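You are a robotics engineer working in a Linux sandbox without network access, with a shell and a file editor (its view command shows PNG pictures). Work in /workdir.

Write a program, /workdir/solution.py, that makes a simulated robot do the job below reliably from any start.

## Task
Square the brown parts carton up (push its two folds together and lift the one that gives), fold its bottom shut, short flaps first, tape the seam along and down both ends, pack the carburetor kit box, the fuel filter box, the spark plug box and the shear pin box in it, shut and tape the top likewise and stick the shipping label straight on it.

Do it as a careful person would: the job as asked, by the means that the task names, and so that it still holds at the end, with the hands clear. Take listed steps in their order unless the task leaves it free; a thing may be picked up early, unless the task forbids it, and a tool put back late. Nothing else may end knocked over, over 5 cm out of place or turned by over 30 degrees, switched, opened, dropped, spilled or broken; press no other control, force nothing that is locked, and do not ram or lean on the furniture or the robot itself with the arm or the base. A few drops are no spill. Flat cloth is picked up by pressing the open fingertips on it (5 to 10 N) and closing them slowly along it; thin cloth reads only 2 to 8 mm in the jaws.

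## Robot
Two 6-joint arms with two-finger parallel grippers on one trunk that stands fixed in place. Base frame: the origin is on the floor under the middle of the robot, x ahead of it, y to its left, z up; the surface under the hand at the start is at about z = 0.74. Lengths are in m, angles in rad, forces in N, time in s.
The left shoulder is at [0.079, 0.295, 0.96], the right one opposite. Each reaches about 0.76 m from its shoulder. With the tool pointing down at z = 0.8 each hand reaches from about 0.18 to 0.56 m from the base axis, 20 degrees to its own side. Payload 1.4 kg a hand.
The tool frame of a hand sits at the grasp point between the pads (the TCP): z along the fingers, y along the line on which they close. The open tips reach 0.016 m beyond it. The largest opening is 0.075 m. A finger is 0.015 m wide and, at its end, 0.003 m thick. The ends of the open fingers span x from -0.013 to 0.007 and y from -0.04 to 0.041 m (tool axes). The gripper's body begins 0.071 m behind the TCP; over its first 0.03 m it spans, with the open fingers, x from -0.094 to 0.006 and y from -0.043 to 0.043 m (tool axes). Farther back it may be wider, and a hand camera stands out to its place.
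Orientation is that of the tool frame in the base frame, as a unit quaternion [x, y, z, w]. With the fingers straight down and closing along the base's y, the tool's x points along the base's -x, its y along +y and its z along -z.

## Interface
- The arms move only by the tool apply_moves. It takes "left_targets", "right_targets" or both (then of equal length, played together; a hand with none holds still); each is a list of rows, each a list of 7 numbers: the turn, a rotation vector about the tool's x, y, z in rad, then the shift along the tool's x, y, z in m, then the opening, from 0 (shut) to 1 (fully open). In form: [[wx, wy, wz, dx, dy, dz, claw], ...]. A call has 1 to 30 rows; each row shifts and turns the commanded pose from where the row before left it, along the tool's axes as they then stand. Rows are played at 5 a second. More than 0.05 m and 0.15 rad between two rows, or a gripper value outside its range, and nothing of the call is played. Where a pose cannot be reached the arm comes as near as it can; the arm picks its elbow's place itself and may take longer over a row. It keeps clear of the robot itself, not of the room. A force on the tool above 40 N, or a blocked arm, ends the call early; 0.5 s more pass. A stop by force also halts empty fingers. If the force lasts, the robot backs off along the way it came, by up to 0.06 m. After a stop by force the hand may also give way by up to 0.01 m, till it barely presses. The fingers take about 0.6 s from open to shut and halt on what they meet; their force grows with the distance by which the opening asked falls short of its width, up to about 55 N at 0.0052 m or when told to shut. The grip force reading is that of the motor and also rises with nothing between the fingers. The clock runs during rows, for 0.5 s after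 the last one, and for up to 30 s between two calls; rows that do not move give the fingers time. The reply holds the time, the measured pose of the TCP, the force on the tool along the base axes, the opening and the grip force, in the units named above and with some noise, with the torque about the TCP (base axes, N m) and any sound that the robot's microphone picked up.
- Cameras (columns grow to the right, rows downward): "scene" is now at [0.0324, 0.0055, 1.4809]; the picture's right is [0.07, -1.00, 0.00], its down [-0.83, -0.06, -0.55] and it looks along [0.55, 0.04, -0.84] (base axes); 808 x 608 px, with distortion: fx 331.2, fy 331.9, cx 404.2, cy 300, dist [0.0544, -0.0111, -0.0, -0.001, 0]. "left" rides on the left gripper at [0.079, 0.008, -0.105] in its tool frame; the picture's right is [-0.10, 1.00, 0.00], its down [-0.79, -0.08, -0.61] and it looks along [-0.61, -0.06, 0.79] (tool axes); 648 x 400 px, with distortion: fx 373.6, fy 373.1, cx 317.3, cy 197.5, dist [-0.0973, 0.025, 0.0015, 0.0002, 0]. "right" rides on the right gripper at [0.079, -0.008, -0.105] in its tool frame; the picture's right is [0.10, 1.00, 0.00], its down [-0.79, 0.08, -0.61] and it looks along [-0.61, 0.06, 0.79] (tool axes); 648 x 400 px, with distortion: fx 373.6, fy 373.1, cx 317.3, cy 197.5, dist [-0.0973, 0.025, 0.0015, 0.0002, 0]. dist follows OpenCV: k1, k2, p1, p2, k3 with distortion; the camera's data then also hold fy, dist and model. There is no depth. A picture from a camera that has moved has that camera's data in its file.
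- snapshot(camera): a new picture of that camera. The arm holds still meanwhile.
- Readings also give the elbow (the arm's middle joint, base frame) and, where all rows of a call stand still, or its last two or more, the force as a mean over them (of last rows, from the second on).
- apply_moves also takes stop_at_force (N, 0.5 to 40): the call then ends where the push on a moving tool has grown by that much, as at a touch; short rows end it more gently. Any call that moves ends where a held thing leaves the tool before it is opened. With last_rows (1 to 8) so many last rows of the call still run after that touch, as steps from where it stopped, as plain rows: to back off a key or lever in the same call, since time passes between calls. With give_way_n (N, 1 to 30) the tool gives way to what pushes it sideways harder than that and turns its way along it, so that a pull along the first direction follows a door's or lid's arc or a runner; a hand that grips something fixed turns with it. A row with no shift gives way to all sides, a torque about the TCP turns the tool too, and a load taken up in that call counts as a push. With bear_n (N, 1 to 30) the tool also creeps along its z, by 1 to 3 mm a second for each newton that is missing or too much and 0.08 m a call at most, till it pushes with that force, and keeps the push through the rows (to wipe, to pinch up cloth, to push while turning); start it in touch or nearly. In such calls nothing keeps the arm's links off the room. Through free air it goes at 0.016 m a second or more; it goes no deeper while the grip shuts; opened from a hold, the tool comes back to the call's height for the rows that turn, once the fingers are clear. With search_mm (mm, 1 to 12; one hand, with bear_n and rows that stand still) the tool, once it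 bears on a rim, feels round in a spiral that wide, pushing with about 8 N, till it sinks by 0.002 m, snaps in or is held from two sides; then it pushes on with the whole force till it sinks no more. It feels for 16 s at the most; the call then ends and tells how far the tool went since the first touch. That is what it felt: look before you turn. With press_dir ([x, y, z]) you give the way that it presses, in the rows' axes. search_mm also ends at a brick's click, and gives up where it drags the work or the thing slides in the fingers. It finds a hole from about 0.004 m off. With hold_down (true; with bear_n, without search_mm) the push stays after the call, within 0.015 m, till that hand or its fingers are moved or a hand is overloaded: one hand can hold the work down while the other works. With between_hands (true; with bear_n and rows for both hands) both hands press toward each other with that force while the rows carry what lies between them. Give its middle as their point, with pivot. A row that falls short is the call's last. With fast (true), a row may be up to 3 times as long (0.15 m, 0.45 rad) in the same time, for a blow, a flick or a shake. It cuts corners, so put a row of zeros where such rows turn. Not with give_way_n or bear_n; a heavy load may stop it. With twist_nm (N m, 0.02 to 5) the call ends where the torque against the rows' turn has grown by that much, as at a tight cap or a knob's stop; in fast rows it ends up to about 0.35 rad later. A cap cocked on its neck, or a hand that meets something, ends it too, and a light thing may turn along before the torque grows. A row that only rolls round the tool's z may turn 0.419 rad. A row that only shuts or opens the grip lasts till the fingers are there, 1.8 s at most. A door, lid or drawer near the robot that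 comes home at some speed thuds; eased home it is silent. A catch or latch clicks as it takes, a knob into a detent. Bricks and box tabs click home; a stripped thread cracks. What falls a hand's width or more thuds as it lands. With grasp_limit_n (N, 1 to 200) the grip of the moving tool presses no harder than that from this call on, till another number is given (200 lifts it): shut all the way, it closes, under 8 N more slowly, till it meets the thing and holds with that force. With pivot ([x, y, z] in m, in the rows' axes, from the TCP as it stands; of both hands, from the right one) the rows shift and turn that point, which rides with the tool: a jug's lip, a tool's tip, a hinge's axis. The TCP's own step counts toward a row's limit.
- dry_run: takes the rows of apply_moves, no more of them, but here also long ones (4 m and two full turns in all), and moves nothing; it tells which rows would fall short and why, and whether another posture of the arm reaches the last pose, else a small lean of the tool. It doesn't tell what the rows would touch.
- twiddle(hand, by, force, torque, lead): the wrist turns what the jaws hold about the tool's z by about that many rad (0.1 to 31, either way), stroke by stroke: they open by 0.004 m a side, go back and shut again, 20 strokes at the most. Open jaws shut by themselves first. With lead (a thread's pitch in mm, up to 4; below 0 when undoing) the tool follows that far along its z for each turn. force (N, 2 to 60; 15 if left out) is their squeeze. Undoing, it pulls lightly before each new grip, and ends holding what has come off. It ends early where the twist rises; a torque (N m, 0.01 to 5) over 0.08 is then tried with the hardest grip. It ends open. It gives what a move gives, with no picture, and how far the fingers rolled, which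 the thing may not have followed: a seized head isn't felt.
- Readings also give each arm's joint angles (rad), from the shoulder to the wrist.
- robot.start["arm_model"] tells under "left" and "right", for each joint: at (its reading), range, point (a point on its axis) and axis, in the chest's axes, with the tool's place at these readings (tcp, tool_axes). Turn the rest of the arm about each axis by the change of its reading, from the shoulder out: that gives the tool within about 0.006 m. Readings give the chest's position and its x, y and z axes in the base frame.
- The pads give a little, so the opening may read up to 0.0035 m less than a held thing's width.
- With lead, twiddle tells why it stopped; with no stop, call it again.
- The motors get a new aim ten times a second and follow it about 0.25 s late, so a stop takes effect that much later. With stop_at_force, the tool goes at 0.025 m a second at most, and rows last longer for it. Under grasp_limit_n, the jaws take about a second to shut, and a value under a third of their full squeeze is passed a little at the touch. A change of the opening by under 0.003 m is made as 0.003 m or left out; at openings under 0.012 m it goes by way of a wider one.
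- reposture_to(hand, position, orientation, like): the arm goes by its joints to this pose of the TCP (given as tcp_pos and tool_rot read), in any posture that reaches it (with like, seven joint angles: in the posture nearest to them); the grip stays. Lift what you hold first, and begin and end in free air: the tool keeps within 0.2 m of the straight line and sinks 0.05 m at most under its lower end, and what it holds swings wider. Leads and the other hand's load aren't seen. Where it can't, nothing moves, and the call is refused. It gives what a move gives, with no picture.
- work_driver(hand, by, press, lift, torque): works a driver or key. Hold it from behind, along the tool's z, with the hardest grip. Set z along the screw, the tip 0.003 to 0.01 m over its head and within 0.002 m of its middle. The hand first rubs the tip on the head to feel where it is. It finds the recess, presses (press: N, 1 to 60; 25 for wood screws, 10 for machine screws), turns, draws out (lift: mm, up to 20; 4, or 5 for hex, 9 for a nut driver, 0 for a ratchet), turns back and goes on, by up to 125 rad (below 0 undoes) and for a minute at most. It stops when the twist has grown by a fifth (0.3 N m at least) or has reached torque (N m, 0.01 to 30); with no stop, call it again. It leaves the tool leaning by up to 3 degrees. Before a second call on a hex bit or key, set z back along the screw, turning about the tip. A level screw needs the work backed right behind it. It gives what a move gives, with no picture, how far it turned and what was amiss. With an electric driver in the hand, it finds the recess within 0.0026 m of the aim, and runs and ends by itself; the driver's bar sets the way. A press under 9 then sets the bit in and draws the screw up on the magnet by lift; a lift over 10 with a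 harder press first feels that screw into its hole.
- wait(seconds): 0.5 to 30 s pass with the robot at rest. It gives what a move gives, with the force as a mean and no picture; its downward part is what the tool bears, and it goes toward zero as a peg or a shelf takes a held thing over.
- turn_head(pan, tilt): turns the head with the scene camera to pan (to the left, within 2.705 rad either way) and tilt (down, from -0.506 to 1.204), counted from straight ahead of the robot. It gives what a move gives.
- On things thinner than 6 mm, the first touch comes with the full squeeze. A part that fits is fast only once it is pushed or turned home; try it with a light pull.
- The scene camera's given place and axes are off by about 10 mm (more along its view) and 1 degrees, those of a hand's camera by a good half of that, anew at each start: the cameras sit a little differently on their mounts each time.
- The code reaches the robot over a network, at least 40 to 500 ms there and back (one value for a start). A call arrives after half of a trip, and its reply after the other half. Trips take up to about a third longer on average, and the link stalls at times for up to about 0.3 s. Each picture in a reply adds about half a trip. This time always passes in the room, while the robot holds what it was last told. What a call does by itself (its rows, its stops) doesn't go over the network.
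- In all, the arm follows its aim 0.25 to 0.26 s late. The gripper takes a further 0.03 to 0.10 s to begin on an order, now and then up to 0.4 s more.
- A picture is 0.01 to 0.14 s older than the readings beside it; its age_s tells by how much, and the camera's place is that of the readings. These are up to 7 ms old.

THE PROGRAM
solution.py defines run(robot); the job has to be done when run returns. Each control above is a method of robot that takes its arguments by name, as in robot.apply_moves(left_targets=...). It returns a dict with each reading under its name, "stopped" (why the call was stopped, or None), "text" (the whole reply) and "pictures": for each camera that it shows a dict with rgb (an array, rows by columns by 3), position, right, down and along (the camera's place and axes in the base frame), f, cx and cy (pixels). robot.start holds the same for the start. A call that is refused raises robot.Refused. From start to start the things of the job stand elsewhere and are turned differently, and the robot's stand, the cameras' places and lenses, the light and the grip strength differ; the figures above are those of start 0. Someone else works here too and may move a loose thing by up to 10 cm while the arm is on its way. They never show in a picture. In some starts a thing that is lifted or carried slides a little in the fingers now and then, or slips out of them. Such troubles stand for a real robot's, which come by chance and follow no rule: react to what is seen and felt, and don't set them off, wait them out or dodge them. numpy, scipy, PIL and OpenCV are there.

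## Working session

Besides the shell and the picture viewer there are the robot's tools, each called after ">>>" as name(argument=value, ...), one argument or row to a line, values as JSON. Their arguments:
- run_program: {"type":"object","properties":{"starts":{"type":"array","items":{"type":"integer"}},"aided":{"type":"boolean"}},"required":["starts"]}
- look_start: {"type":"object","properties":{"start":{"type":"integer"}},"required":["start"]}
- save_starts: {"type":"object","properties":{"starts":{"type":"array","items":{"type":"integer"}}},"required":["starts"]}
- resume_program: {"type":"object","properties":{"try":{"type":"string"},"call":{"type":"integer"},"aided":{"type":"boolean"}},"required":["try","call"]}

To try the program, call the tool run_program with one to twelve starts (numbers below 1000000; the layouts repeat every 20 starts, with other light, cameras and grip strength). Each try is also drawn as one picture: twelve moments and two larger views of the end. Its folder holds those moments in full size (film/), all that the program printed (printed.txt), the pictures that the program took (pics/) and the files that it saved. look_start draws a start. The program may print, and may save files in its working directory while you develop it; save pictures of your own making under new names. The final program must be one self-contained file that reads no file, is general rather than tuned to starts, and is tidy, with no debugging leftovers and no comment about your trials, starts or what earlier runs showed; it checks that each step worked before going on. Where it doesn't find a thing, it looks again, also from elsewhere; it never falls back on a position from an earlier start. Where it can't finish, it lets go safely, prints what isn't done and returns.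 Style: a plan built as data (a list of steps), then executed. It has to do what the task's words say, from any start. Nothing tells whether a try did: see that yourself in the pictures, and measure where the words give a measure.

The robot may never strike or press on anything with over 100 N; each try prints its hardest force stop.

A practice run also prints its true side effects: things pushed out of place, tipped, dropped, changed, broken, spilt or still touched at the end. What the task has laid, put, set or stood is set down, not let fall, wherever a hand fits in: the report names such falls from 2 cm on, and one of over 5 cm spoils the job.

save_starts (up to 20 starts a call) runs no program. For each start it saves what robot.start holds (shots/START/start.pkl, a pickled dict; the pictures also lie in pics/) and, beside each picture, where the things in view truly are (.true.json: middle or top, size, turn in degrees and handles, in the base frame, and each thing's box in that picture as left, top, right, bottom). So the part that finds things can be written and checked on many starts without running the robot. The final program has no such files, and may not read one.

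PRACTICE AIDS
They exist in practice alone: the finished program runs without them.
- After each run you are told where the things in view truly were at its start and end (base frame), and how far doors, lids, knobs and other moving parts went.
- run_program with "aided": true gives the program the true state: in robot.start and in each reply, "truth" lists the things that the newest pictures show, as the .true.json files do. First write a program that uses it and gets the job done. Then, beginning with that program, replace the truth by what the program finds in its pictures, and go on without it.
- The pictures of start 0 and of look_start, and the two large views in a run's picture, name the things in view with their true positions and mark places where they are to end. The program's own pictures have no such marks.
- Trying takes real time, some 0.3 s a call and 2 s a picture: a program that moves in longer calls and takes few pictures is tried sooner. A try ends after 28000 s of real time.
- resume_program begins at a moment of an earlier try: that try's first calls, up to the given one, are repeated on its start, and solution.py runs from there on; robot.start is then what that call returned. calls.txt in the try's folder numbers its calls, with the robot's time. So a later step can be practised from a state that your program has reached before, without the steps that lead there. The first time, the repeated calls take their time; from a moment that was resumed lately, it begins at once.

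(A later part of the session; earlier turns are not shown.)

```bash
cd /workdir; cat src/62_square.py src/64_flaps.py
```

```text
# ---------------------------------------------------------------------------------------------
# Squaring the carton
# ---------------------------------------------------------------------------------------------

NAIL = vec(0, WIDEST / 2, .016)      # the inner face of one open fingertip


def pin_and_nail(flat):
    return (Goal(flat.point(.02, -.05, .012), tool(flat.bearing / 2 - 88, 40, -85), 0),
            Goal(flat.point(-.155, -.075, 0), tool(flat.bearing + 15, 28, -76), 1, at=NAIL))


def raising_ease(job, flat):
    """How easy it is to raise and take the flap of the flat carton, if it lies like this."""
    (left, right), (pin, nail), blocks = job.body.arms, pin_and_nail(flat), job.blocks(job.flat)
    hold = flap_hold(flat.point(-.053, .03, .009), spin(Z, flat.bearing), 44, grip=.85)
    return min(left.comfort(replace(pin, push=-17 * Z), blocks),
               *(right.comfort(goal, blocks) for goal in (nail, replace(nail, push=-5 * Z), nail.shifted(Z * .05),
                                                          hold, hold.shifted(-hold.turn[:, 2] * .055))))


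def drag_flat(job, spot):
    """Press a fingertip of each hand on the flat carton and slide it to a spot."""
    body, flat, blocks = job.body, job.flat, job.blocks(job.flat)
    count = 2 + int((size(spot.place - flat.place) + abs(spot.bearing - flat.bearing) / 500) / .03)
    poses = [FlatCarton(flat.place + (spot.place - flat.place) * share, flat.bearing + (spot.bearing - flat.bearing) * share)
             for share in np.linspace(0, 1, count)]

    def track(arm, ahead, aside, bearing, tilt, roll):
        points = np.array([pose.point(ahead, arm.side * aside, .011) for pose in poses])
        pull = 2.8 * unit(points[-1] - points[0] + 1e-6)
        return [Goal(point, tool(-arm.side * bearing, tilt, -arm.side * roll), 0, pull - 8 * Z) for point in points]

    def easiest(arm, ahead):
        """A fingertip only grips while it leans by no more than 30 degrees."""
        tracks = [track(arm, ahead, aside, *turn) for aside in (.085, .12, .06) for turn in (
            (0, 10, 0), (20, 20, 0), (20, 30, 0), (50, 30, 0), (50, 30, 85), (80, 30, 85))]
        return max(((min(arm.comfort(goal, blocks) for goal in (goals[0], goals[-1])), goals) for goals in tracks),
                   key=lambda pair: min(.3, pair[0]))

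    both = max(([easiest(arm, ahead) for arm in body.arms] for ahead in (0, .04, -.04, .09, -.085)),
               key=lambda pairs: min(.3, pairs[0][0], pairs[1][0]))
    tracks = {arm: goals for arm, (_, goals) in zip(body.arms, both)}
    note('drag', spot.place, float(spot.bearing), both[0][0], both[1][0])  #DEV
    for arm, goals in tracks.items():
        job.travel(arm, goals[0].shifted(Z * .04, push=NOTHING))
    job.confirm(flat)
    body.move({arm: [replace(goals[0], push=push) for push in (NOTHING, -8 * Z)] for arm, goals in tracks.items()}, step=.01)
    lag = dict.fromkeys(tracks, NOTHING)
    for k in [*range(1, count), -1]:
        body.move({arm: [goals[k].shifted(lag[arm])] for arm, goals in tracks.items()}, step=.01)
        misses = {arm: goals[k].place - arm.point() for arm, goals in tracks.items()}
        if any(size(miss) > .03 or miss[2] > .011 for miss in misses.values()):
            break
        lag = {arm: (lag[arm] + .6 * at_height(miss, 0)).clip(-.02, .02) for arm, miss in misses.items()}
    body.move({arm: [arm.here(), arm.here().shifted(Z * .05)] for arm in tracks}, step=.015)
    flat.place, flat.bearing = spot.place, spot.bearing
    job.park()


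def place_flat(job):
    """Slide the flat carton to where both hands can work on it."""
    flat, blocks = job.flat, job.blocks(job.flat)

    def merit(spot):
        room = min(spot.block().floor_gap(block) for block in blocks)
        if room < .005:
            return room - 1
        way = size(spot.place - flat.place) + abs(spot.bearing - flat.bearing) / 500
        return min(raising_ease(job, spot), 10 * room + .1, .35) - .6 * way

    for _ in range(4):
        job.find(flat)
        note('ease', raising_ease(job, flat))  #DEV
        if raising_ease(job, flat) > .13:
            return
        drag_flat(job, max((FlatCarton(vec(x, y, TABLE), bearing) for x in np.arange(.38, .49, .015)
                            for y in np.arange(-.14, .09, .025) for bearing in range(-20, 21, 8)), key=merit))
    raise Trouble('the flat carton cannot be brought within reach')


def meet_edge(body, flat, nail):
    """Bring the fingertip against the flap. It would stick on the table, so it skims just above."""
    right, ahead, floor = body.right, level(flat.bearing), body.right.point(NAIL)[2] - TABLE
    body.creep(right, *[replace(nail, place=flat.point(back, -.075, floor + .004))
                        for back in (-.155, -.15, -.143, -.136, -.129, -.122)])
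    body.go(right, replace(nail, place=at_height(right.point(NAIL), TABLE + floor + .002), push=5 * ahead - Z), step=.006)
    miss = right.point(NAIL) - flat.point(-.128, -.075, floor)
    note('edge', floor, miss @ ahead, miss[2])  #DEV
    if abs(miss @ ahead) > .018 or miss[2] > .009:
        raise Trouble('the fingertip does not meet the edge of the flap')


def raise_flap(job):
    """The left hand pins the flat carton, and a right fingertip bends its upper bottom flap up."""
    body, flat = job.body, job.flat
    left, right = body.arms
    place_flat(job)
    ahead, (pin, nail) = level(flat.bearing), pin_and_nail(flat)
    job.travel(left, pin.shifted(Z * .04))
    job.travel(right, nail.shifted(Z * .04))
    job.confirm(flat)
    body.move({left: [pin, replace(pin, push=-17 * Z)], right: [nail, replace(nail, push=-5 * Z)]}, step=.01)
    pin = replace(pin, place=left.point())
    body.go(left, replace(pin, push=-17 * Z - 2 * ahead))
    meet_edge(body, flat, nail)
    crease, force, last = right.point(NAIL) + ahead * Carton.FLAP, 7, None

    def ray(angle):
        return Z * sin(angle) - ahead * cos(angle)

    for _ in range(14):
        reached = atan((right.point(NAIL) - crease)[2], (crease - right.point(NAIL)) @ ahead)
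        note('flap', reached, size(right.point(NAIL) - crease), force)  #DEV
        if last is not None and last < 25 and reached > last + 35:
            raise Trouble('the fingertip has slipped off the flap')
        if reached > 70:
            break
        if last is not None and reached - last < 5:
            force = min(force + 1, 14)
        last, target = reached, min(reached + 12, 74)
        push = force * ray((reached + target) / 2 + 90) - 4 * ray((reached + target) / 2)
        body.move({left: [replace(pin, push=at_height(-.7 * push, -17))],
                   right: [replace(nail, place=crease + Carton.FLAP * ray(target), push=push)]}, step=.01)
    body.move({left: [replace(pin, push=-10 * Z), pin.shifted(Z * .02)],
               right: [replace(nail, place=flat.point(back, -.075, up)) for back, up in ((-.11, .06), (-.15, .05))]},
              step=.015)
    body.go(left, pin.shifted(vec(0, .15, .13)))
    body.go(right, replace(nail, place=flat.point(-.16, -.10, .13)))
    job.park()
    body.look()


def flap_hold(corner, wall, angle, **more):
    """The right hand on the raised flap, given the left end of its crease and its wall's axes."""
    inward = wall @ vec(cos(angle), 0, -sin(angle))
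    return Goal(corner - wall[:, 1] * .095 - inward * .043, frame(inward, -wall[:, 1]), **more)


def pinch_flap(job):
    body, flat = job.body, job.flat
    right = body.right
    hold = flap_hold(flat.point(-.053, .03, .009), spin(Z, flat.bearing), 44, grip=.85)
    job.travel(right, hold.shifted(-hold.turn[:, 2] * .055))
    body.look(right)  #DEV
    body.go(right, hold, step=.01)
    body.set_grip(right, 0, grasp_limit_n=200)
    body.look(right)  #DEV
    if not .0012 < right.opening < .009:
        raise Trouble('the flap is not between the fingers')
    right.put_back = partial(lay_flat, body, hold)


def lay_flat(body, hold):
    right = body.right
    if right.opening > .001:
        body.go(right, hold.shifted(Z * .08, grip=0), replace(hold, grip=0), step=.015)
    body.release(right, hold.grip)
    body.go(right, right.here().shifted(-right.turn()[:, 2] * .055), step=.015)


def unfolding(share):
    """The held wall's corner and axes, and the axes of the wall beside it, part way through."""
    def part(first, last):
        return first + (last - first) * share

    beside = spin(Z, part(5, 50)) @ spin(Y, part(8, 34)) @ spin(X, -part(12, 16))
    corner = vec(part(.33, .45), part(-.06, -.01), part(.96, 1.09) + .4 * share * (1 - share))
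    return corner, beside @ spin(X, 176 * share), beside


def unfold(job):
    """Lift the carton by the flap and roll it against the left hand, so that its folds close in."""
    body = job.body
    left, right = body.arms

    def hands(share, lead):
        corner, wall, beside = unfolding(share)
        post = Goal(corner + beside @ vec(.035, .105, .005 - lead), tool(-62 - 6 * share, 46 + 20 * share, -45), 0)
        return post, flap_hold(corner, wall, 36, grip=0)

    post, hold = hands(0, -.05)
    body.go(right, right.here().shifted(Z * .08), hold)
    body.travel(left, post.shifted(vec(0, .08, .03)), job.blocks())
    body.go(left, post)
    for shares in ((0, .1, .2, .3), (.4, .5, .6), (.7, .8, .9, 1)):
        posts, holds = zip(*[hands(share, .015 * share) for share in shares])
        body.move({left: posts, right: holds}, step=.02)
        body.look()  #DEV
    post, hold = hands(1, .04)
    body.go(left, post, step=.01)
    body.wait(4)
    body.look()  #DEV
    corner, _, beside = unfolding(1)
    body.go(left, *[replace(post, place=corner + beside @ spin(X, angle) @ vec(.035, .105, .005)) for angle in (20, 40)],
            Goal(vec(.38, .2, 1.15), tool(-50, 70, -45)), step=.02)
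    job.park(left)
    body.look()  #DEV


def stand_up(job):
    """Stand the squared carton bottom up, bend the held flap straight again and let go."""
    body = job.body
    right = body.right
    carton = Carton(*job.work_pose, np.zeros(4))
    wall = np.c_[-Z, carton.along, -carton.across]
    corner = carton.point(Carton.LENGTH / 2, -Carton.WIDTH / 2, -Carton.BOARD)
    start, lying, _ = unfolding(1)
    body.go(right, *[flap_hold(start + (corner + Z * .035 - start) * share, blend(lying, wall, share), 36)
                     for share in (.25, .5, .75, 1)])
    body.look()  #DEV
    body.go(right, flap_hold(corner - Z * .005, wall, 35), step=.01)
    right.put_back = None
    corner = corner - Z * .005 + right.point() - flap_hold(corner - Z * .005, wall, 35).place
    body.go(right, *[flap_hold(corner, wall, angle, push=-5 * Z) for angle in (35, 25, 15, 5)], step=.01)
    body.look()  #DEV
    here = right.here()
    body.go(right, here)
    body.set_grip(right, .8)
    body.go(right, here.shifted(Z * .03), here.shifted(vec(-.01, -.03, .06)), step=.015)
    job.carton = carton
    job.park()
    job.see_carton()


# ---------------------------------------------------------------------------------------------
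# Folding the flaps
# ---------------------------------------------------------------------------------------------

@dataclass
class Fold:
    """A fingertip that turns a flap about its crease."""
    arm: Arm
    crease: np.ndarray
    inward: np.ndarray
    turns: dict             # the hand's bearing, tilt and roll at some angles of the flap
    grip: float
    radius: float = .055
    force: float = 4
    outward: float = 0
    at: np.ndarray = field(default_factory=TIP.copy)

    def ray(self, angle):
        return Z * cos(angle) + self.inward * sin(angle)

    def felt(self):
        """The fingertip's angle about the crease, and its distance from it."""
        offset = self.arm.point(self.at) - self.crease
        return nearest(atan(offset @ self.inward, offset[2]), 60), math.hypot(offset @ self.inward, offset[2])

    def goal(self, angle, push=NOTHING):
        return Goal(self.crease + self.radius * self.ray(angle), tool_along(angle, self.turns), self.grip, push, self.at)

    def beside(self, inward, up, angle):
        return Goal(self.crease + self.inward * inward + Z * up, tool_along(angle, self.turns), self.grip, at=self.at)


def turn_flaps(body, folds, goal, steady=None, wiggle=NOTHING, enough=180, lead=14, most=10, tries=16):
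    """Turn flaps in step, each with no more force than it needs, and tell if they got there.

    With one flap alone, the other hand stays at the goal `steady` and takes up the level force.
    Beyond the angle `enough`, a flap that meets something counts as there.
    """
    before, trim = None, NOTHING
    for _ in range(tries):
        angles, radii = np.array([fold.felt() for fold in folds]).T
        note('felt', angles, radii, [(fold.force, round(fold.outward * 10)) for fold in folds], trim)  #DEV
        if angles.min() > goal - 3:
            return True
        targets = np.minimum(angles + lead, min(angles.min() + 2 * lead, goal + 2))
        stuck = np.zeros(len(folds), bool) if before is None else (
            (angles - before[0] < .3 * (before[1] - before[0])) & (before[1] - before[0] > 5))
        if stuck.any() and angles.min() > enough:
            return True
        sways = (1, -.7, 0) if stuck.any() and angles.max() > 50 else (0,)
        goals = {}
        for k, fold in enumerate(folds):
            fold.force = min(most, fold.force + stuck[k])
            fold.outward = float(np.clip(fold.outward + 100 * (fold.radius - radii[k]), -2.5, 2.5))
            between = (angles[k] + targets[k]) / 2
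            push = fold.force * fold.ray(between + 90) + fold.outward * fold.ray(between)
            goals[fold.arm] = [fold.goal(targets[k], push + wiggle * sway * fold.arm.side) for sway in sways]
        if steady:
            other = body.other(fold.arm)
            trim = (trim + 120 * at_height(steady.place - other.point(steady.at), 0)).clip(-4, 4)
            goals[other] = [replace(steady, push=steady.push + trim - at_height(push, 0))]
        before = angles, targets
        body.move(goals, step=.012)
    return False


def fold_short_flaps(job):
    """Bend both short flaps well past shut, so that they spring back to level."""
    body, carton = job.body, job.see_carton()
    bearing = carton.bearing
    near = Fold(body.left, carton.point(-.109, 0, -.008), carton.along,
                {-45: (bearing, 42, 0), 0: (bearing, 24, 0), 25: (bearing, 25, 0), 60: (bearing, 35, 0),
                 100: (bearing, 42, 0), 145: (bearing, 30, 0)}, 1)
    far = Fold(body.right, carton.point(.109, 0, -.008), -carton.along,
               {-45: (bearing + 110, 52, 30), 0: (bearing + 122, 52, 30), 45: (bearing + 122, 48, 35),
                90: (bearing + 142, 41, 24), 145: (bearing + 130, 28, 6)}, 0)
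    folds = near, far
    edges = [(fold, Carton.FLAP * sin(angle), Carton.FLAP * cos(angle) - .02, angle)
             for fold, angle in zip(folds, np.minimum(carton.flaps, 0))]
    for fold, inward, _, _ in edges:
        job.travel(fold.arm, fold.beside(inward - .04, .11, -45))
    body.move({fold.arm: [fold.beside(inward - .035, up, angle)] for fold, inward, up, angle in edges})
    body.look()  #DEV
    body.move({fold.arm: [replace(fold.beside(inward - .005, up, angle), push=2 * fold.inward)]
               for fold, inward, up, angle in edges}, step=.012)
    turn_flaps(body, folds, 45)
    body.look()  #DEV
    for fold in folds:
        fold.force = 5
    turn_flaps(body, folds, 130, wiggle=carton.across * 3, enough=118)
    body.wait(5)
    body.look()  #DEV
    body.move({fold.arm: [fold.beside(.045, .01, 90), fold.beside(.035, .05, 60), fold.beside(.015, .11, 60)]
               for fold in folds}, step=.02)
    job.park()
    job.see_carton([90, 90, *carton.flaps[2:]])


def fold_long_flaps(job):
    """Press the long flaps shut, one after the other, until they are creased."""
    body, carton = job.body, job.see_carton()
    left = Fold(body.left, carton.point(-.02, .079, -.004), -carton.across,
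                {0: (-94, 52, -7), 90: (-94, 44, -42)}, 0, .058, 6, 1)
    right = Fold(body.right, carton.point(-.02, -.079, -.004), carton.across,
                 {0: (carton.bearing + 90, 45, 90)}, 1, .053, 5, -1, NAIL)
    splay = min(carton.flaps[3], 0)
    job.travel(left.arm, left.beside(-.035, .12, 0))
    job.travel(right.arm, right.beside(.07 * sin(splay) - .035, .12, 0))
    backstop = left.beside(0, .032, 0)
    body.move({left.arm: [backstop.shifted(carton.across * .025)], right.arm: [right.beside(.05 * sin(splay) - .03, .047, 0)]})
    body.move({left.arm: [backstop], right.arm: [right.goal(splay)]}, step=.012)
    turn_flaps(body, [right], 87, backstop)
    body.look()  #DEV
    pin = right.goal(90, -8 * Z)
    body.move({left.arm: [backstop.shifted(carton.across * .012), left.goal(-12), left.goal(0)], right.arm: [pin]}, step=.012)
    turn_flaps(body, [left], 87, pin)
    body.move({left.arm: [left.goal(90, -8 * Z)], right.arm: [right.goal(90, -8 * Z)]}, step=.012)
    body.wait(10)
    body.look()  #DEV
    body.move({fold.arm: [fold.goal(60), fold.goal(30), fold.beside(.01, .11, 30)] for fold in (left, right)}, step=.02)
    job.park()
    if job.see_carton([90, 90, 53, 53]).flaps[2:].min() < 30:
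        raise Trouble('a long flap is not creased')
```

```bash
cd /workdir; cat src/66_tape.py src/68_turn.py
```

```text
# ---------------------------------------------------------------------------------------------
# The tape gun
# ---------------------------------------------------------------------------------------------

@dataclass
class GunGrip:
    """A grip on the gun's handle: the fingertips' place and the hand's axes, in the gun's axes."""
    tip: np.ndarray
    turn: np.ndarray

    def own(self, point):
        """A point of the gun in the tool frame."""
        return (point - self.tip) @ self.turn + TIP

    def goal(self, roller, axes, push=NOTHING, borne=1., grip=0):
        weight = borne * Gun.WEIGHT * Z
        return Goal(roller, axes @ self.turn, grip, push + weight, self.own(Gun.ROLLER),
                    np.cross(axes @ (Gun.BALANCE - Gun.ROLLER), weight))

    def lying(self, gun, rise=0., **more):
        return self.goal(gun.point(Gun.ROLLER + Z * rise), spin(Z, gun.bearing), **more)

    def load(self):
        balls = np.r_[ball_row(-.05 * X, .05 * X, .016, 5), ball_row(vec(.18, -.02, 0), Gun.ROLLER, .024, 3),
                      [[*(Gun.ROLL + .03 * level(angle)), .028] for angle in range(0, 360, 60)]]
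        return np.c_[self.own(balls[:, :3]), balls[:, 3]]


# The gun can be reached as it lies only with the first grip, and can tape only with the second.
TURNING_GRIP = GunGrip(vec(0, 0, -.022), tool(0, 0))
TAPING_GRIP = GunGrip(vec(.05, 0, -.022), tool(0, 8, 180))


def grip_gun(job, hold):
    """Take the gun by its handle and lift it off the table."""
    body, gun = job.body, job.gun
    right = body.right
    job.find(gun)
    job.travel(right, hold.lying(gun, .07, borne=0, grip=.8))
    job.confirm(gun)
    body.go(right, hold.lying(gun, .03, borne=0, grip=.8))
    body.go(right, hold.lying(gun, borne=0, grip=.8), step=.012)
    body.set_grip(right, 0, grasp_limit_n=200)
    if not .015 < right.opening < .027:
        raise Trouble('the handle of the tape gun is not between the fingers')
    right.load, right.put_back = hold.load(), partial(lay_gun, job, hold, replace(gun))
    job.gun_home = job.gun_home or replace(gun)
    body.go(right, hold.lying(gun, .01), hold.lying(gun, .045), step=.015)
    note('gun', DEV.gun_error(right, hold))  #DEV


def lay_gun(job, hold, spot):
    """Lay the gun down at a spot and take the hand away."""
    body, right = job.body, job.body.right
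    body.travel(right, hold.lying(spot, .05), job.blocks(job.gun))
    body.go(right, hold.lying(spot, .01), hold.lying(spot, -.002, borne=0), step=.008)
    here = right.here()
    body.release(right, .8)
    job.gun.place, job.gun.bearing = spot.place, spot.bearing
    body.go(right, here.shifted(Z * .02), right.ease(here.shifted(Z * .09)))
    job.park(right)


def turning_spot(job):
    """A free spot near its own where the gun, turned crosswise, can be taken with either grip."""
    home, right = job.gun_home, job.body.right
    blocks = job.blocks(job.gun) + [upright(WORK_PLACE, 0, .3, .36, .01)]
    spots = []
    for ahead in np.arange(-.14, .03, .02):
        for aside in np.arange(-.16, .05, .02):
            for bearing in range(-150, -70, 10):
                roll = home.point(Gun.ROLL + vec(ahead, aside, 0))
                spots.append(Gun(roll - spin(Z, bearing) @ Gun.ROLL, bearing))

    def merit(spot):
        room = min(spot.block().floor_gap(block) for block in blocks)
        if room < 0:
            return room - 1
        reach = min(right.comfort(hold.lying(spot, rise, grip=.8), blocks)
                    for hold in (TURNING_GRIP, TAPING_GRIP) for rise in (0, .07))
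        return min(reach, 10 * room, .3) - .3 * size(spot.point(Gun.ROLL) - home.point(Gun.ROLL))

    return max(spots, key=merit)


def turn_gun(job):
    grip_gun(job, TURNING_GRIP)
    job.gun_spot = job.gun_spot or turning_spot(job)
    lay_gun(job, TURNING_GRIP, job.gun_spot)


def return_gun(job):
    grip_gun(job, TURNING_GRIP)
    lay_gun(job, TURNING_GRIP, job.gun_home)
    job.find(job.gun)
    if size(job.gun.block().middle - job.gun_home.block().middle) > .025 or abs(
            job.gun.bearing - job.gun_home.bearing) > 15:
        raise Trouble('the tape gun is not back in its place')


class Taping:
    """One run of the gun's roller: up the far end, along the seam and down the near end.

    The roller's place is counted along, across and up from the middle of the carton's upper face.
    `lean` is how far the handle leans toward the robot.
    """
    END, RADIUS = Carton.LENGTH / 2 + Carton.BOARD, .013

    def __init__(self, job):
        self.job, self.body, self.carton = job, job.body, job.carton
        self.trim = 0.          # added across to the commands, to keep the roller on the seam
        self.bias = NOTHING     # what the roller's place reads too much, as found by touch
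        self.hold = None        # the left hand's goal

    def roller(self):
        offset = self.body.right.point(TAPING_GRIP.own(Gun.ROLLER)) - self.carton.point(0, 0, 0)
        return offset @ spin(Z, self.carton.bearing) - self.bias

    def goal(self, along, up, lean, ahead=0., down=0.):
        carton = self.carton
        axes = spin(Z, carton.bearing) @ spin(Y, -lean) @ np.c_[-Z, X, -Y]
        return TAPING_GRIP.goal(carton.point(*(self.bias + (along, self.trim, up))), axes, carton.along * ahead - Z * down)

    def roll(self, along, up, lean, ahead=0., down=0., step=.008):
        """Move the roller while it pushes; the left hand pushes back."""
        goals = {self.body.right: [self.goal(along, up, lean, ahead, down)]}
        if self.hold:
            goals[self.body.left] = [replace(self.hold, push=self.hold.push - self.carton.along * ahead * .7)]
        self.body.heard = ''
        self.body.move(goals, step=step)
        self.trim -= .7 * self.roller()[1]
        note('roller', self.roller(), DEV.true_roller(self), self.trim)  #DEV
        self.carton.rips += self.body.heard.count('rip')

    def straddle(self):
        """The open left hand presses both long flaps shut, near the end that is taped last."""
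        body, carton = self.body, self.carton
        press = Goal(carton.point(-.07, 0, 0), tool(carton.bearing, 38), 1)
        self.job.travel(body.left, press.shifted(Z * .09))
        body.go(body.left, press.shifted(Z * .035), press.shifted(Z * .015, push=-8 * Z),
                press.shifted(Z * .008, push=-11 * Z), step=.012)
        self.hold = replace(press, push=-12 * Z, grip=.4)
        body.go(body.left, *[replace(self.hold, grip=grip) for grip in (.9, .8, .7, .6, .5, .4, .4)], step=.012)
        note('straddle', (body.left.point() - press.place) @ spin(Z, carton.bearing))  #DEV

    def far_end(self):
        body, wall, up = self.body, self.END + self.RADIUS, -.055
        body.travel(body.right, self.goal(wall + .035, .04, 5), self.job.blocks(self.job.gun))
        self.roll(wall + .03, up, 2, step=.02)
        for along in np.arange(wall + .005, wall - .07, -.012):
            self.roll(along, up, 2)
            if self.roller()[0] - along > .016:
                break
        else:
            raise Trouble('the roller does not meet the far end of the carton')
        self.bias = vec(self.roller()[0] - wall, 0, 0)
        self.roll(wall, up, 2, -6)
        self.bias = self.bias + vec(self.roller()[0] - wall, 0, 0)
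        while self.roller()[0] > wall - .015:
            up += .01 if up < -.02 else .005
            if up > .04:
                raise Trouble('the roller does not get over the far edge of the carton')
            self.roll(wall, up, np.interp(up, (-.04, .02), (2, 10)), np.interp(up, (-.005, .012), (-6, -4.5)))
        if self.carton.rips < 3:
            raise Trouble('the tape does not take on the far end')
        self.roll(self.roller()[0], self.RADIUS, 12, -1, 7)
        if abs(self.roller()[2] - self.RADIUS) > .02:
            raise Trouble('the roller is not on top of the carton')
        self.bias = self.bias + vec(0, 0, self.roller()[2] - self.RADIUS)
        note('bias', self.bias)  #DEV

    def seam(self):
        body, carton = self.body, self.carton
        for along in (.09, .07, .045, .02):
            self.roll(along, self.RADIUS, 13, -1, 7)
        here, self.hold = body.left.here(), None
        body.go(body.left, here, *[here.shifted(spin(Z, carton.bearing) @ step) for step in (
            vec(-.02, 0, .015), vec(-.05, 0, .03), vec(-.06, .05, .05), vec(-.03, .18, .06))], step=.015)
        for along, lean in ((-.01, 14), (-.04, 18), (-.065, 28), (-.085, 40)):
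            self.roll(along, self.RADIUS, lean, -1, 7)

    def near_end(self):
        body, carton = self.body, self.carton
        brace = Goal(carton.point(.06, 0, 0), tool(-95, 57), 1)
        body.go(body.left, body.left.ease(brace.shifted(carton.across * .08 + Z * .07)), brace.shifted(Z * .025))
        self.hold = replace(brace, push=-9 * Z)
        body.go(body.left, brace, self.hold, step=.012)
        self.roll(-.095, self.RADIUS, 48, 0, 6)
        along, _, top = self.roller()
        while self.roller()[2] > top - .006 and along > -.17:
            along -= .005
            self.roll(along, top, 48, 0, np.interp(along, (-.118, -.106), (3.5, 6)))
        wall = -self.END - self.RADIUS
        self.roll(wall - .005, -.016, 48)
        self.roll(wall, -.016, 48, 3)
        for up in (-.014, -.028, -.04, -.05):
            self.roll(wall, up, 48, 6.5, .5)
        for lean in (40, 32, 24):
            self.roll(wall, -.05, lean, 5)
        self.roll(wall - .03, -.045, 28)
        here, self.hold = body.left.here(), None
        body.go(body.left, here, body.left.ease(here.shifted(carton.across * .06 + Z * .06)), step=.02)
        self.job.park(body.left)
        self.roll(wall - .035, .06, 22, step=.02)


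def take_gun(job):
    job.see_carton()
    grip_gun(job, TAPING_GRIP)


def tape(job):
    run = Taping(job)
    run.straddle()
    job.body.look()  #DEV
    run.far_end()
    job.body.look()  #DEV
    run.seam()
    job.body.look()  #DEV
    run.near_end()
    job.body.look()  #DEV


def put_gun(job):
    lay_gun(job, TAPING_GRIP, job.gun_spot)
    carton = job.see_carton([90] * 4)
    seam = [carton.point(along, 0, -.003) for along in np.linspace(-.09, .09, 10)]
    end = [carton.point(-Taping.END, 0, up) for up in (-.02, -.03, -.04)]
    saturation = cv2.blur(balanced(job.view)[..., 1], (3, 3))
    on, left, right = (saturation[tuple(job.view.pixels(seam + end + carton.across * aside).round().astype(int).T[::-1])]
                       for aside in (0, .05, -.05))
    note('tape', ((on - (left + right) / 2) / 10))  #DEV
    if (on - (left + right) / 2).min() < .06:
        raise Trouble('the tape does not run all along the seam and down the end')


# ---------------------------------------------------------------------------------------------
# Carrying the carton between both hands
# ---------------------------------------------------------------------------------------------

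TURNING_PLACE = vec(.42, 0, TABLE)


def palm(arm, place, bearing, pitch, out=0., squeeze=0., lift=0.):
    """An open hand with the outer face of a finger flat on a long wall of a carton at this place."""
    outward = level(bearing + 90) * arm.side
    return Goal(place + outward * (Carton.WIDTH / 2 + Carton.BOARD + out),
                tool(bearing, pitch) @ spin(X, 18 * arm.side), 1, Z * lift - outward * squeeze,
                vec(-.022, -arm.side * .052, -.02))


def carry(job, height, pitch, path):
    """Squeeze the carton between both hands, take it through (place, bearing, pitch) and let go."""
    body, carton = job.body, job.carton
    start = at_height(carton.place, height), carton.bearing

    def hands(*poses, step=.012):
        body.move({arm: [palm(arm, *pose) for pose in poses] for arm in body.arms}, step=step, swing=.1)

    def span():
        return size(np.subtract(*[arm.point(palm(arm, *start, 0).at) for arm in body.arms]))

    for arm in body.arms:
        job.travel(arm, palm(arm, start[0] + Z * .02, start[1], min(pitch, 45), .05))
    hands((*start, pitch, .03), step=.025)
    hands((*start, pitch, .005), (*start, pitch, 0, 7))
    body.look()  #DEV
    for pose in path[:-1]:
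        note('span', span())  #DEV
        if not .135 < span() < .185:
            break
        hands((*pose, 0, 7, .5))
    else:
        pose = path[-1]
        body.look()  #DEV
        hands((pose[0] + Z * .015, *pose[1:], 0, 7, .5), (pose[0] - Z * .006, *pose[1:], 0, 7))
        hands((*pose, .03))
        carton.place, carton.bearing = at_height(pose[0], TABLE), pose[1]
        hands((pose[0] + Z * .02, pose[1], max(pose[2], 20), .055), step=.025)
        return
    raise Trouble('the carton is not between the hands')


def shift_carton(job, *pose):
    """Bring the carton to a place and bearing, or else back to where it is folded and taped."""
    (place, bearing), carton = pose or job.work_pose, job.see_carton()
    height = max(carton.middle[2] + .008, TABLE + .082)
    carry(job, height, 30, [(at_height(carton.place + (place - carton.place) * share, height + .018 * (share < 1)),
                             carton.bearing + (bearing - carton.bearing) * share, 30) for share in (0, .5, .99, 1)])
    job.park()
    job.see_carton()


def quarter_turn(job):
    """Tip the carton a quarter turn away from the robot, in the air."""
    carton = job.see_carton()
    low, high, end = ((.865, .925, .849), (.86, .90, .80))[carton.quarters]
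    path = [(at_height(carton.place, (low + high) / 2), carton.bearing, 68)]
    path += [(at_height(TURNING_PLACE, high), 0, pitch) for pitch in (56, 37, 19, 0)]
    carry(job, low, 68, path + [(at_height(TURNING_PLACE, end), 0, -17)])
    carton.quarters, carton.rips = carton.quarters + 1, 0
    job.park()
    job.see_carton([0] * 4)
```

```bash
cd /workdir; cat src/70_pack.py src/72_label.py
```

```text
# ---------------------------------------------------------------------------------------------
# The boxes
# ---------------------------------------------------------------------------------------------

@dataclass
class BoxGrip:
    """A grip across a box: the fingertips' distance from its middle, the hand's tilt and its depth."""
    along: float
    tilt: float
    depth: float = .013

    def tip(self, box):
        return vec(self.along, 0, box.measures[2] / 2 - self.depth)

    def goal(self, box, middle, axes, grip=0):
        return Goal(middle + axes @ self.tip(box), axes @ tool(0, self.tilt), grip)

    def lying(self, box, rise=0., grip=0):
        return self.goal(box, box.block().middle + Z * rise, spin(Z, box.bearing), grip)

    def load(self, box):
        length, width, height = box.measures
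        balls = np.concatenate([ball_row(vec(height - length, side, 0) / 2, vec(length - height, side, 0) / 2,
                                         height / 2, 4) for side in (height - width, width - height)])
        return np.c_[(balls[:, :3] - self.tip(box)) @ tool(0, self.tilt) + TIP, balls[:, 3]]


@dataclass
class Slot:
    """A box's place on the carton's floor: its middle along the seam, and its inner side across."""
    along: float
    across: float
    hold: BoxGrip
    lean: float


# The hand only fits into the middle of the carton, so it holds each box by an end, and leans.
SLOTS = [Slot(-.046, .010, BoxGrip(.038, 3), 14), Slot(-.050, -.014, BoxGrip(.030, 3), -11),
         Slot(.048, -.010, BoxGrip(-.034, 12), -14), Slot(.050, .013, BoxGrip(-.025, 16), 12)]


ANY_GRIPS = [BoxGrip(along, tilt, .018) for along in (0, -.025, .025) for tilt in (0, 10, 20, 30, 40, 45, 50)]
WORK_AREA = upright(vec(.4, 0), 0, .42, .47, .01)


def grip_ease(job, box, hold, lying):
    blocks = [block.grown(-.009) if block.half.min() > .01 else block for block in job.blocks(box)]
    return min(.25, *(job.body.left.comfort(hold.lying(lying, rise, 1), blocks) for rise in (0, .04)))


def best_grip(job, box, holds):
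    """The easiest of these grips on a box as it lies: its ease, the grip and the box's bearing."""
    turns = [replace(box, bearing=nearest(box.bearing + flip, 0)) for flip in (0, 180)]
    return max(((grip_ease(job, box, hold, turned), hold, turned.bearing) for hold in holds for turned in turns),
               key=lambda each: each[0] - .001 * each[1].tilt - abs(each[1].along) - 1e-4 * abs(each[2]))


def grip_box(job, box, hold, bearing):
    """Look at a box from close by, take it and lift it off the table."""
    body, left = job.body, job.body.left
    box.bearing = bearing
    views = [replace(hold, along=along).lying(box, .075, 1) for along in (-.015, 0, hold.along)]
    job.travel(left, max(views, key=lambda goal: min(.2, left.comfort(goal))))
    body.wait(.5)
    seen = replace(box)
    if not seen.find(body.look(left)) or size(seen.place - box.place) > .025 or abs(
            nearest(seen.bearing - bearing, 0, 180)) > 15:
        raise Trouble(f'the {box.name} is not where it was')
    note('box', seen.place - box.place, nearest(seen.bearing - bearing, 0, 180), DEV.box_error(seen))  #DEV
    box.place, box.bearing = seen.place, nearest(seen.bearing, bearing, 180)
    body.go(left, left.ease(hold.lying(box, .055, 1)), step=.02)
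    trim = body.creep(left, *[hold.lying(box, rise, 1) for rise in (.035, .024, .014, .006, 0)])
    body.set_grip(left, 0, grasp_limit_n=15)
    left.load, left.put_back = hold.load(box), partial(put_box, job, box, hold, replace(box))
    body.go(left, hold.lying(box, .015).shifted(trim), left.ease(hold.lying(box, .05)), step=.012)


def see_grip(job, box, hold):
    """How the box truly sits in the hand."""
    left = job.body.left
    if abs(left.opening - box.measures[1] + .001) > .005:
        raise Trouble(f'the {box.name} is not between the fingers')
    view, tip, turn = job.body.look(left), left.point(), left.turn()

    def shape(values):
        axes = turn @ tool(0, values[1]).T
        middle = tip - axes @ BoxGrip(*values[:3]).tip(box) + axes[:, 1] * values[3]
        return [Block(middle, axes, vec(*box.measures) / 2).corners()]

    fit = Fit(view, box.evidence(view, 31), shape, [(hold.along, hold.tilt, hold.depth, 0)], (.006, 6, .004, .002),
              balanced(view)[..., 2] < 0)
    note('held', fit.values[[0, 2, 3]], float(fit.values[1]), hold.along, hold.tilt, round(fit.quality * 100), DEV.box_in_hand(left, box))  #DEV
    return hold


def put_box(job, box, hold, spot):
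    """Set the held box down on the table."""
    body, left = job.body, job.body.left
    job.travel(left, hold.lying(spot, .05), box)
    trim = body.creep(left, *[hold.lying(spot, rise) for rise in (.025, .012, .004, -.003)])
    body.release(left, 1)
    box.place, box.bearing = spot.place, spot.bearing
    body.go(left, hold.lying(box, .03, 1).shifted(trim), left.ease(hold.lying(box, .08, 1)), step=.015)
    job.park(left)


def free_spot(job, box, hold):
    """A spot out of the way, from which a box is easy to pack."""
    blocks, packing = job.blocks(box), SLOTS[job.boxes.index(box)].hold
    spots = [replace(box, place=vec(x, y, TABLE), bearing=bearing) for x in np.arange(.3, .54, .03)
             for y in np.arange(.27, .52, .03) for bearing in (-30, 0, 30)]

    def merit(spot):
        room = min(.045 + spot.block().floor_gap(WORK_AREA), *(spot.block().floor_gap(block) for block in blocks))
        if room < .02 or not job.on_table(spot.block().grown(vec(.02, .02, 0))):
            return -1
        return min(4 * room, grip_ease(job, box, hold, spot), grip_ease(job, box, packing, spot)) - .1 * size(
            spot.place - box.place)

    best = max(spots, key=merit)
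    if merit(best) < 0:
        raise Trouble(f'there is no room for the {box.name}')
    return best


def move_box(job, box):
    job.find(box)
    _, hold, bearing = best_grip(job, box, ANY_GRIPS)
    spot = free_spot(job, box, hold)
    note('move', box.name, _, hold.along, hold.tilt, spot.place, spot.bearing)  #DEV
    grip_box(job, box, hold, bearing)
    put_box(job, box, see_grip(job, box, hold), spot)
    job.find(box)


def clear_work_area(job):
    for box in sorted(job.boxes, key=lambda box: -box.place[1]):
        if box.block().floor_gap(WORK_AREA) < 0:
            move_box(job, box)


def spread_short_flaps(job):
    """Bend both short flaps outward, out of the way of the hand's camera."""
    body, carton = job.body, job.see_carton()
    folds = (Fold(body.left, carton.point(-.107, 0, -.008), -carton.along, {0: (carton.bearing, 20, 0)}, 1, .05),
             Fold(body.right, carton.point(.107, 0, -.008), carton.along, {0: (carton.bearing + 80, 38, -10)}, 0, .05))
    for fold in folds:
        job.travel(fold.arm, fold.beside(-.025, .11, 0))
    body.move({fold.arm: [fold.beside(-.025, .05, 0), fold.goal(-5, 2 * fold.inward)] for fold in folds}, step=.012)
    turn_flaps(body, folds, 58)
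    body.wait(4)
    body.look()  #DEV
    body.move({fold.arm: [fold.goal(30), fold.beside(0, .06, 0), fold.beside(0, .11, 0)] for fold in folds}, step=.02)
    job.park()
    if job.see_carton([-35, -35, 0, 0]).flaps[0] > -22:
        raise Trouble('the near flap does not stay out of the way')


def pack(job, number):
    """Set a box down in its slot in the carton."""
    body, left, box, slot = job.body, job.body.left, job.boxes[number], SLOTS[number]
    carton = job.see_carton()
    job.find(box)
    if best_grip(job, box, [slot.hold])[0] < .14:
        move_box(job, box)
    _, hold, bearing = best_grip(job, box, [slot.hold])
    grip_box(job, box, hold, bearing)
    _, width, height = box.measures
    side = math.copysign(1, slot.across)

    def held(rise, grip=0):
        free = np.clip((rise - .045) / .05, 0, 1)
        axes = spin(Z, carton.bearing) @ spin(X, slot.lean * (1 - free))
        edge = carton.point(slot.along * (1 - .2 * free), slot.across * (1 - free) - side * width / 2 * free, 0)
        middle = at_height(edge, TABLE + 2 * Carton.BOARD + rise) + axes @ vec(0, side * width, height) / 2
        return left.ease(hold.goal(box, middle, axes, grip), .1)

    job.travel(left, held(.24), box)
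    hold = see_grip(job, box, hold)
    body.go(left, *[held(rise) for rise in (.19, .16, .13, .1)], step=.02)
    trim = body.creep(left, *[held(rise) for rise in (.075, .055, .04, .025, .01, -.002)])
    body.look(left)  #DEV
    note('down', left.point() - held(0).place, DEV.box_in_hand(left, box))  #DEV
    loose = (width + .008) / WIDEST
    body.release(left, loose)
    box.packed = True
    body.go(left, held(.02, loose).shifted(trim), *[held(rise, loose) for rise in (.045, .07, .1, .13)], step=.015)
    body.look(left)  #DEV
    body.go(left, *[held(rise, loose) for rise in (.16, .19, .23)])
    job.park(left)
    job.see_carton()
    note('packed', DEV.packed(job))  #DEV


# ---------------------------------------------------------------------------------------------
# The label
# ---------------------------------------------------------------------------------------------

LABELLING_PLACE, LABELLING_BEARING = vec(.44, .04, TABLE), 10
LABEL_ASIDE = .031      # the label goes on the left half of the top, as the leaflet shows


@dataclass
class LabelGrip:
    """A pinch on the label's end: the hand's bearing against the label, and the fingertips' place."""
    skew: float
    depth: float = .016
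    aside: float = 0.
    droop: float = 14.

    def goal(self, place, bearing, pitch, gap=0.):
        """The label's pinched end, pitched down, has its centre line at this place."""
        axes = spin(Z, bearing) @ spin(Y, pitch)
        return Goal(place + axes[:, 1] * self.aside, axes @ tool(self.skew, 90, -90), gap / WIDEST)

    def shape(self, tip, turn):
        """The strips of the label, as it hangs from the fingers."""
        axes = turn @ tool(self.skew, 90, -90).T
        free, side = Label.LENGTH - self.depth, axes[:, 1] * Label.WIDTH / 2
        steps = [-self.depth * X, *(spin(Y, share * self.droop) @ X * free / 3 for share in (.6, 1, 1.15))]
        line = tip - axes[:, 1] * self.aside + np.r_[[steps[0], NOTHING], np.cumsum(steps[1:], 0)] @ axes.T
        return [np.array([a - side, a + side, b + side, b - side]) for a, b in zip(line, line[1:])]


def under_label(label, skew, tilt, along, up, gap):
    """The hand with its lower fingertip so far in from the label's free edge, and so far above it."""
    return Goal(label.place + level(label.bearing) * (along - Label.LENGTH / 2) + Z * up,
                tool(label.bearing + skew, tilt, -90), gap / WIDEST, at=vec(0, gap / 2, TIP[2]))


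def take_label(job):
    """Pinch the label's overhanging end by its faces and peel it off the feeder."""
    body, label, right = job.body, job.label, job.body.right
    job.find(label)
    blocks = [block.grown(-.008) for block in job.blocks(label)[:-1]]

    def merit(grip):
        ease = min(right.comfort(under_label(label, *grip, along, up, .034), blocks)
                   for along, up in ((.016, -.013), (-.02, -.013), (-.02, .06)))
        return min(ease, .2) - .003 * abs(grip[0]) - .002 * abs(grip[1] - 50)

    skew, tilt = max(((skew, tilt) for skew in (0, -10, -20, 10, 20) for tilt in (32, 40, 50, 60, 70)), key=merit)
    job.travel(right, under_label(label, skew, tilt, -.04, .03, .034).shifted(level(label.bearing - 90) * .02))
    body.wait(.5)
    seen = replace(label)
    fit = seen.refine(body.look(right))
    note('label', skew, tilt, seen.place - label.place, seen.bearing - label.bearing, round(fit.quality * 100))  #DEV
    if fit.quality < .5 or size(seen.place - label.place) > .02:
        raise Trouble('the label is not where it was')
    label.place = seen.place
    below = .004 + .011 * cos(tilt) / sin(tilt)
    trim = body.creep(right, *[under_label(label, skew, tilt, along, up, .034) for along, up in (
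        (-.025, -.005), (-.012, -below), (0, -below), (.008, -below), (.016, -below))])
    body.look(right)  #DEV
    body.go(right, *[under_label(label, skew, tilt, .018, up, gap).shifted(trim) for up, gap in (
        (-.6 * below, .026), (-.003, .018), (0, .01), (.002, 0), (.002, 0), (.002, 0))], grasp_limit_n=200)
    body.look(right)  #DEV
    body.go(right, *[under_label(label, skew, tilt, along, up, 0) for along, up in (
        (.012, .018), (0, .035), (-.02, .06), (-.03, .1))], step=.008)
    body.go(right, right.ease(under_label(label, skew, 65, -.02, .15, 0)))
    job.label_grip, right.put_back = LabelGrip(skew), partial(return_label, job, skew, tilt)


def return_label(job, skew, tilt):
    body, right = job.body, job.body.right
    over, down, away = (under_label(job.label, skew, tilt, *spot) for spot in ((0, .1, 0), (.016, .003, 0), (-.04, 0, .02)))
    job.travel(right, over)
    body.go(right, down, step=.008)
    body.release(right, away.grip)
    body.go(right, away, step=.008)


def see_label_grip(job):
    """How the label truly sits in the fingers."""
    right, view = job.body.right, job.body.look()
    fit = Fit(view, Label.evidence(view), lambda values: LabelGrip(*values).shape(right.point(), right.turn()),
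              [np.add(astuple(job.label_grip), (turn, 0, 0, 0)) for turn in (-12, 0, 12)],
              (4, .004, .004, 4), hidden(view))
    note('held', fit.values[[0, 3]], fit.values[1:3], round(fit.quality * 100), round(fit.seen * 100), DEV.label(job))  #DEV
    if fit.quality < .6:
        raise Trouble('the label is not in the fingers')
    job.label_grip = LabelGrip(*fit.values)


def lay_label(job):
    """Lay the label's free end on the carton, pin it there, and draw the fingers from the other end."""
    body, carton = job.body, job.carton
    left, right = body.arms

    def held(up, pitch, gap=0., back=0.):
        free = Label.LENGTH - job.label_grip.depth
        along = Label.LENGTH / 2 - math.sqrt(free ** 2 - min(up, .045) ** 2) - back
        return job.label_grip.goal(carton.point(along, LABEL_ASIDE, up - .003), carton.bearing, pitch, gap)

    job.travel(right, held(.12, 15))
    for _ in range(2):
        body.go(right, held(.065, 8))
        body.wait(.5)
        see_label_grip(job)
    trim = body.creep(right, *[held(up, pitch) for up, pitch in ((.058, 12), (.05, 18), (.035, 24))])
    right.put_back = None
    body.go(right, *[held(up, 24).shifted(at_height(trim, 0)) for up in (.025, .015, .007)], step=.006)
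    body.look()  #DEV
    pin = Goal(carton.point(.035, LABEL_ASIDE, -.003), tool(carton.bearing - 80, 38), .35)
    job.travel(left, pin.shifted(Z * .05))
    body.go(left, pin.shifted(Z * .01), replace(pin, push=-6 * Z), step=.01)
    body.go(right, *[held(up, 24, .01, back) for up, back in (
        (.011, 0), (.011, 0), (.011, 0), (.012, .01), (.015, .025), (.02, .04))], step=.006)
    body.look(right)  #DEV
    body.go(right, held(.06, 30, .01, .04).shifted(-carton.across * .06))
    body.go(left, pin, pin.shifted(Z * .04))
    job.park(right)
    note('laid', DEV.label(job))  #DEV


def press_label(job):
    """Press the label on, strip by strip, and check that it lies straight on the top."""
    body, carton, left = job.body, job.carton, job.body.left
    spots = [Goal(carton.point(along, LABEL_ASIDE, -.003), tool(carton.bearing - 10, 30), grip)
             for grip, way in ((.75, 1), (.25, -1)) for along in np.linspace(.046, -.046, 6) * way]
    job.travel(left, spots[0].shifted(Z * .04))
    for spot in spots:
        body.go(left, spot.shifted(Z * .012), spot, *[replace(spot, push=-7 * Z)] * 3, spot, spot.shifted(Z * .015),
                step=.015)
    body.go(left, spots[-1].shifted(Z * .05))
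    job.park()
    job.see_carton()
    stuck = Label(carton.point(0, LABEL_ASIDE, 0), carton.bearing, carton.point(0, 0, -.003)[2])
    fit = stuck.refine(job.view)
    along, across, _ = np.abs((stuck.place - carton.place) @ spin(Z, carton.bearing))
    note('stuck', float(along), float(across), float(stuck.bearing - carton.bearing), round(fit.quality * 100), DEV.label(job))  #DEV
    if fit.quality < .7 or along > .045 or across > .043 or abs(stuck.bearing - carton.bearing) > 8:
        raise Trouble('the label does not lie straight on the top')
```

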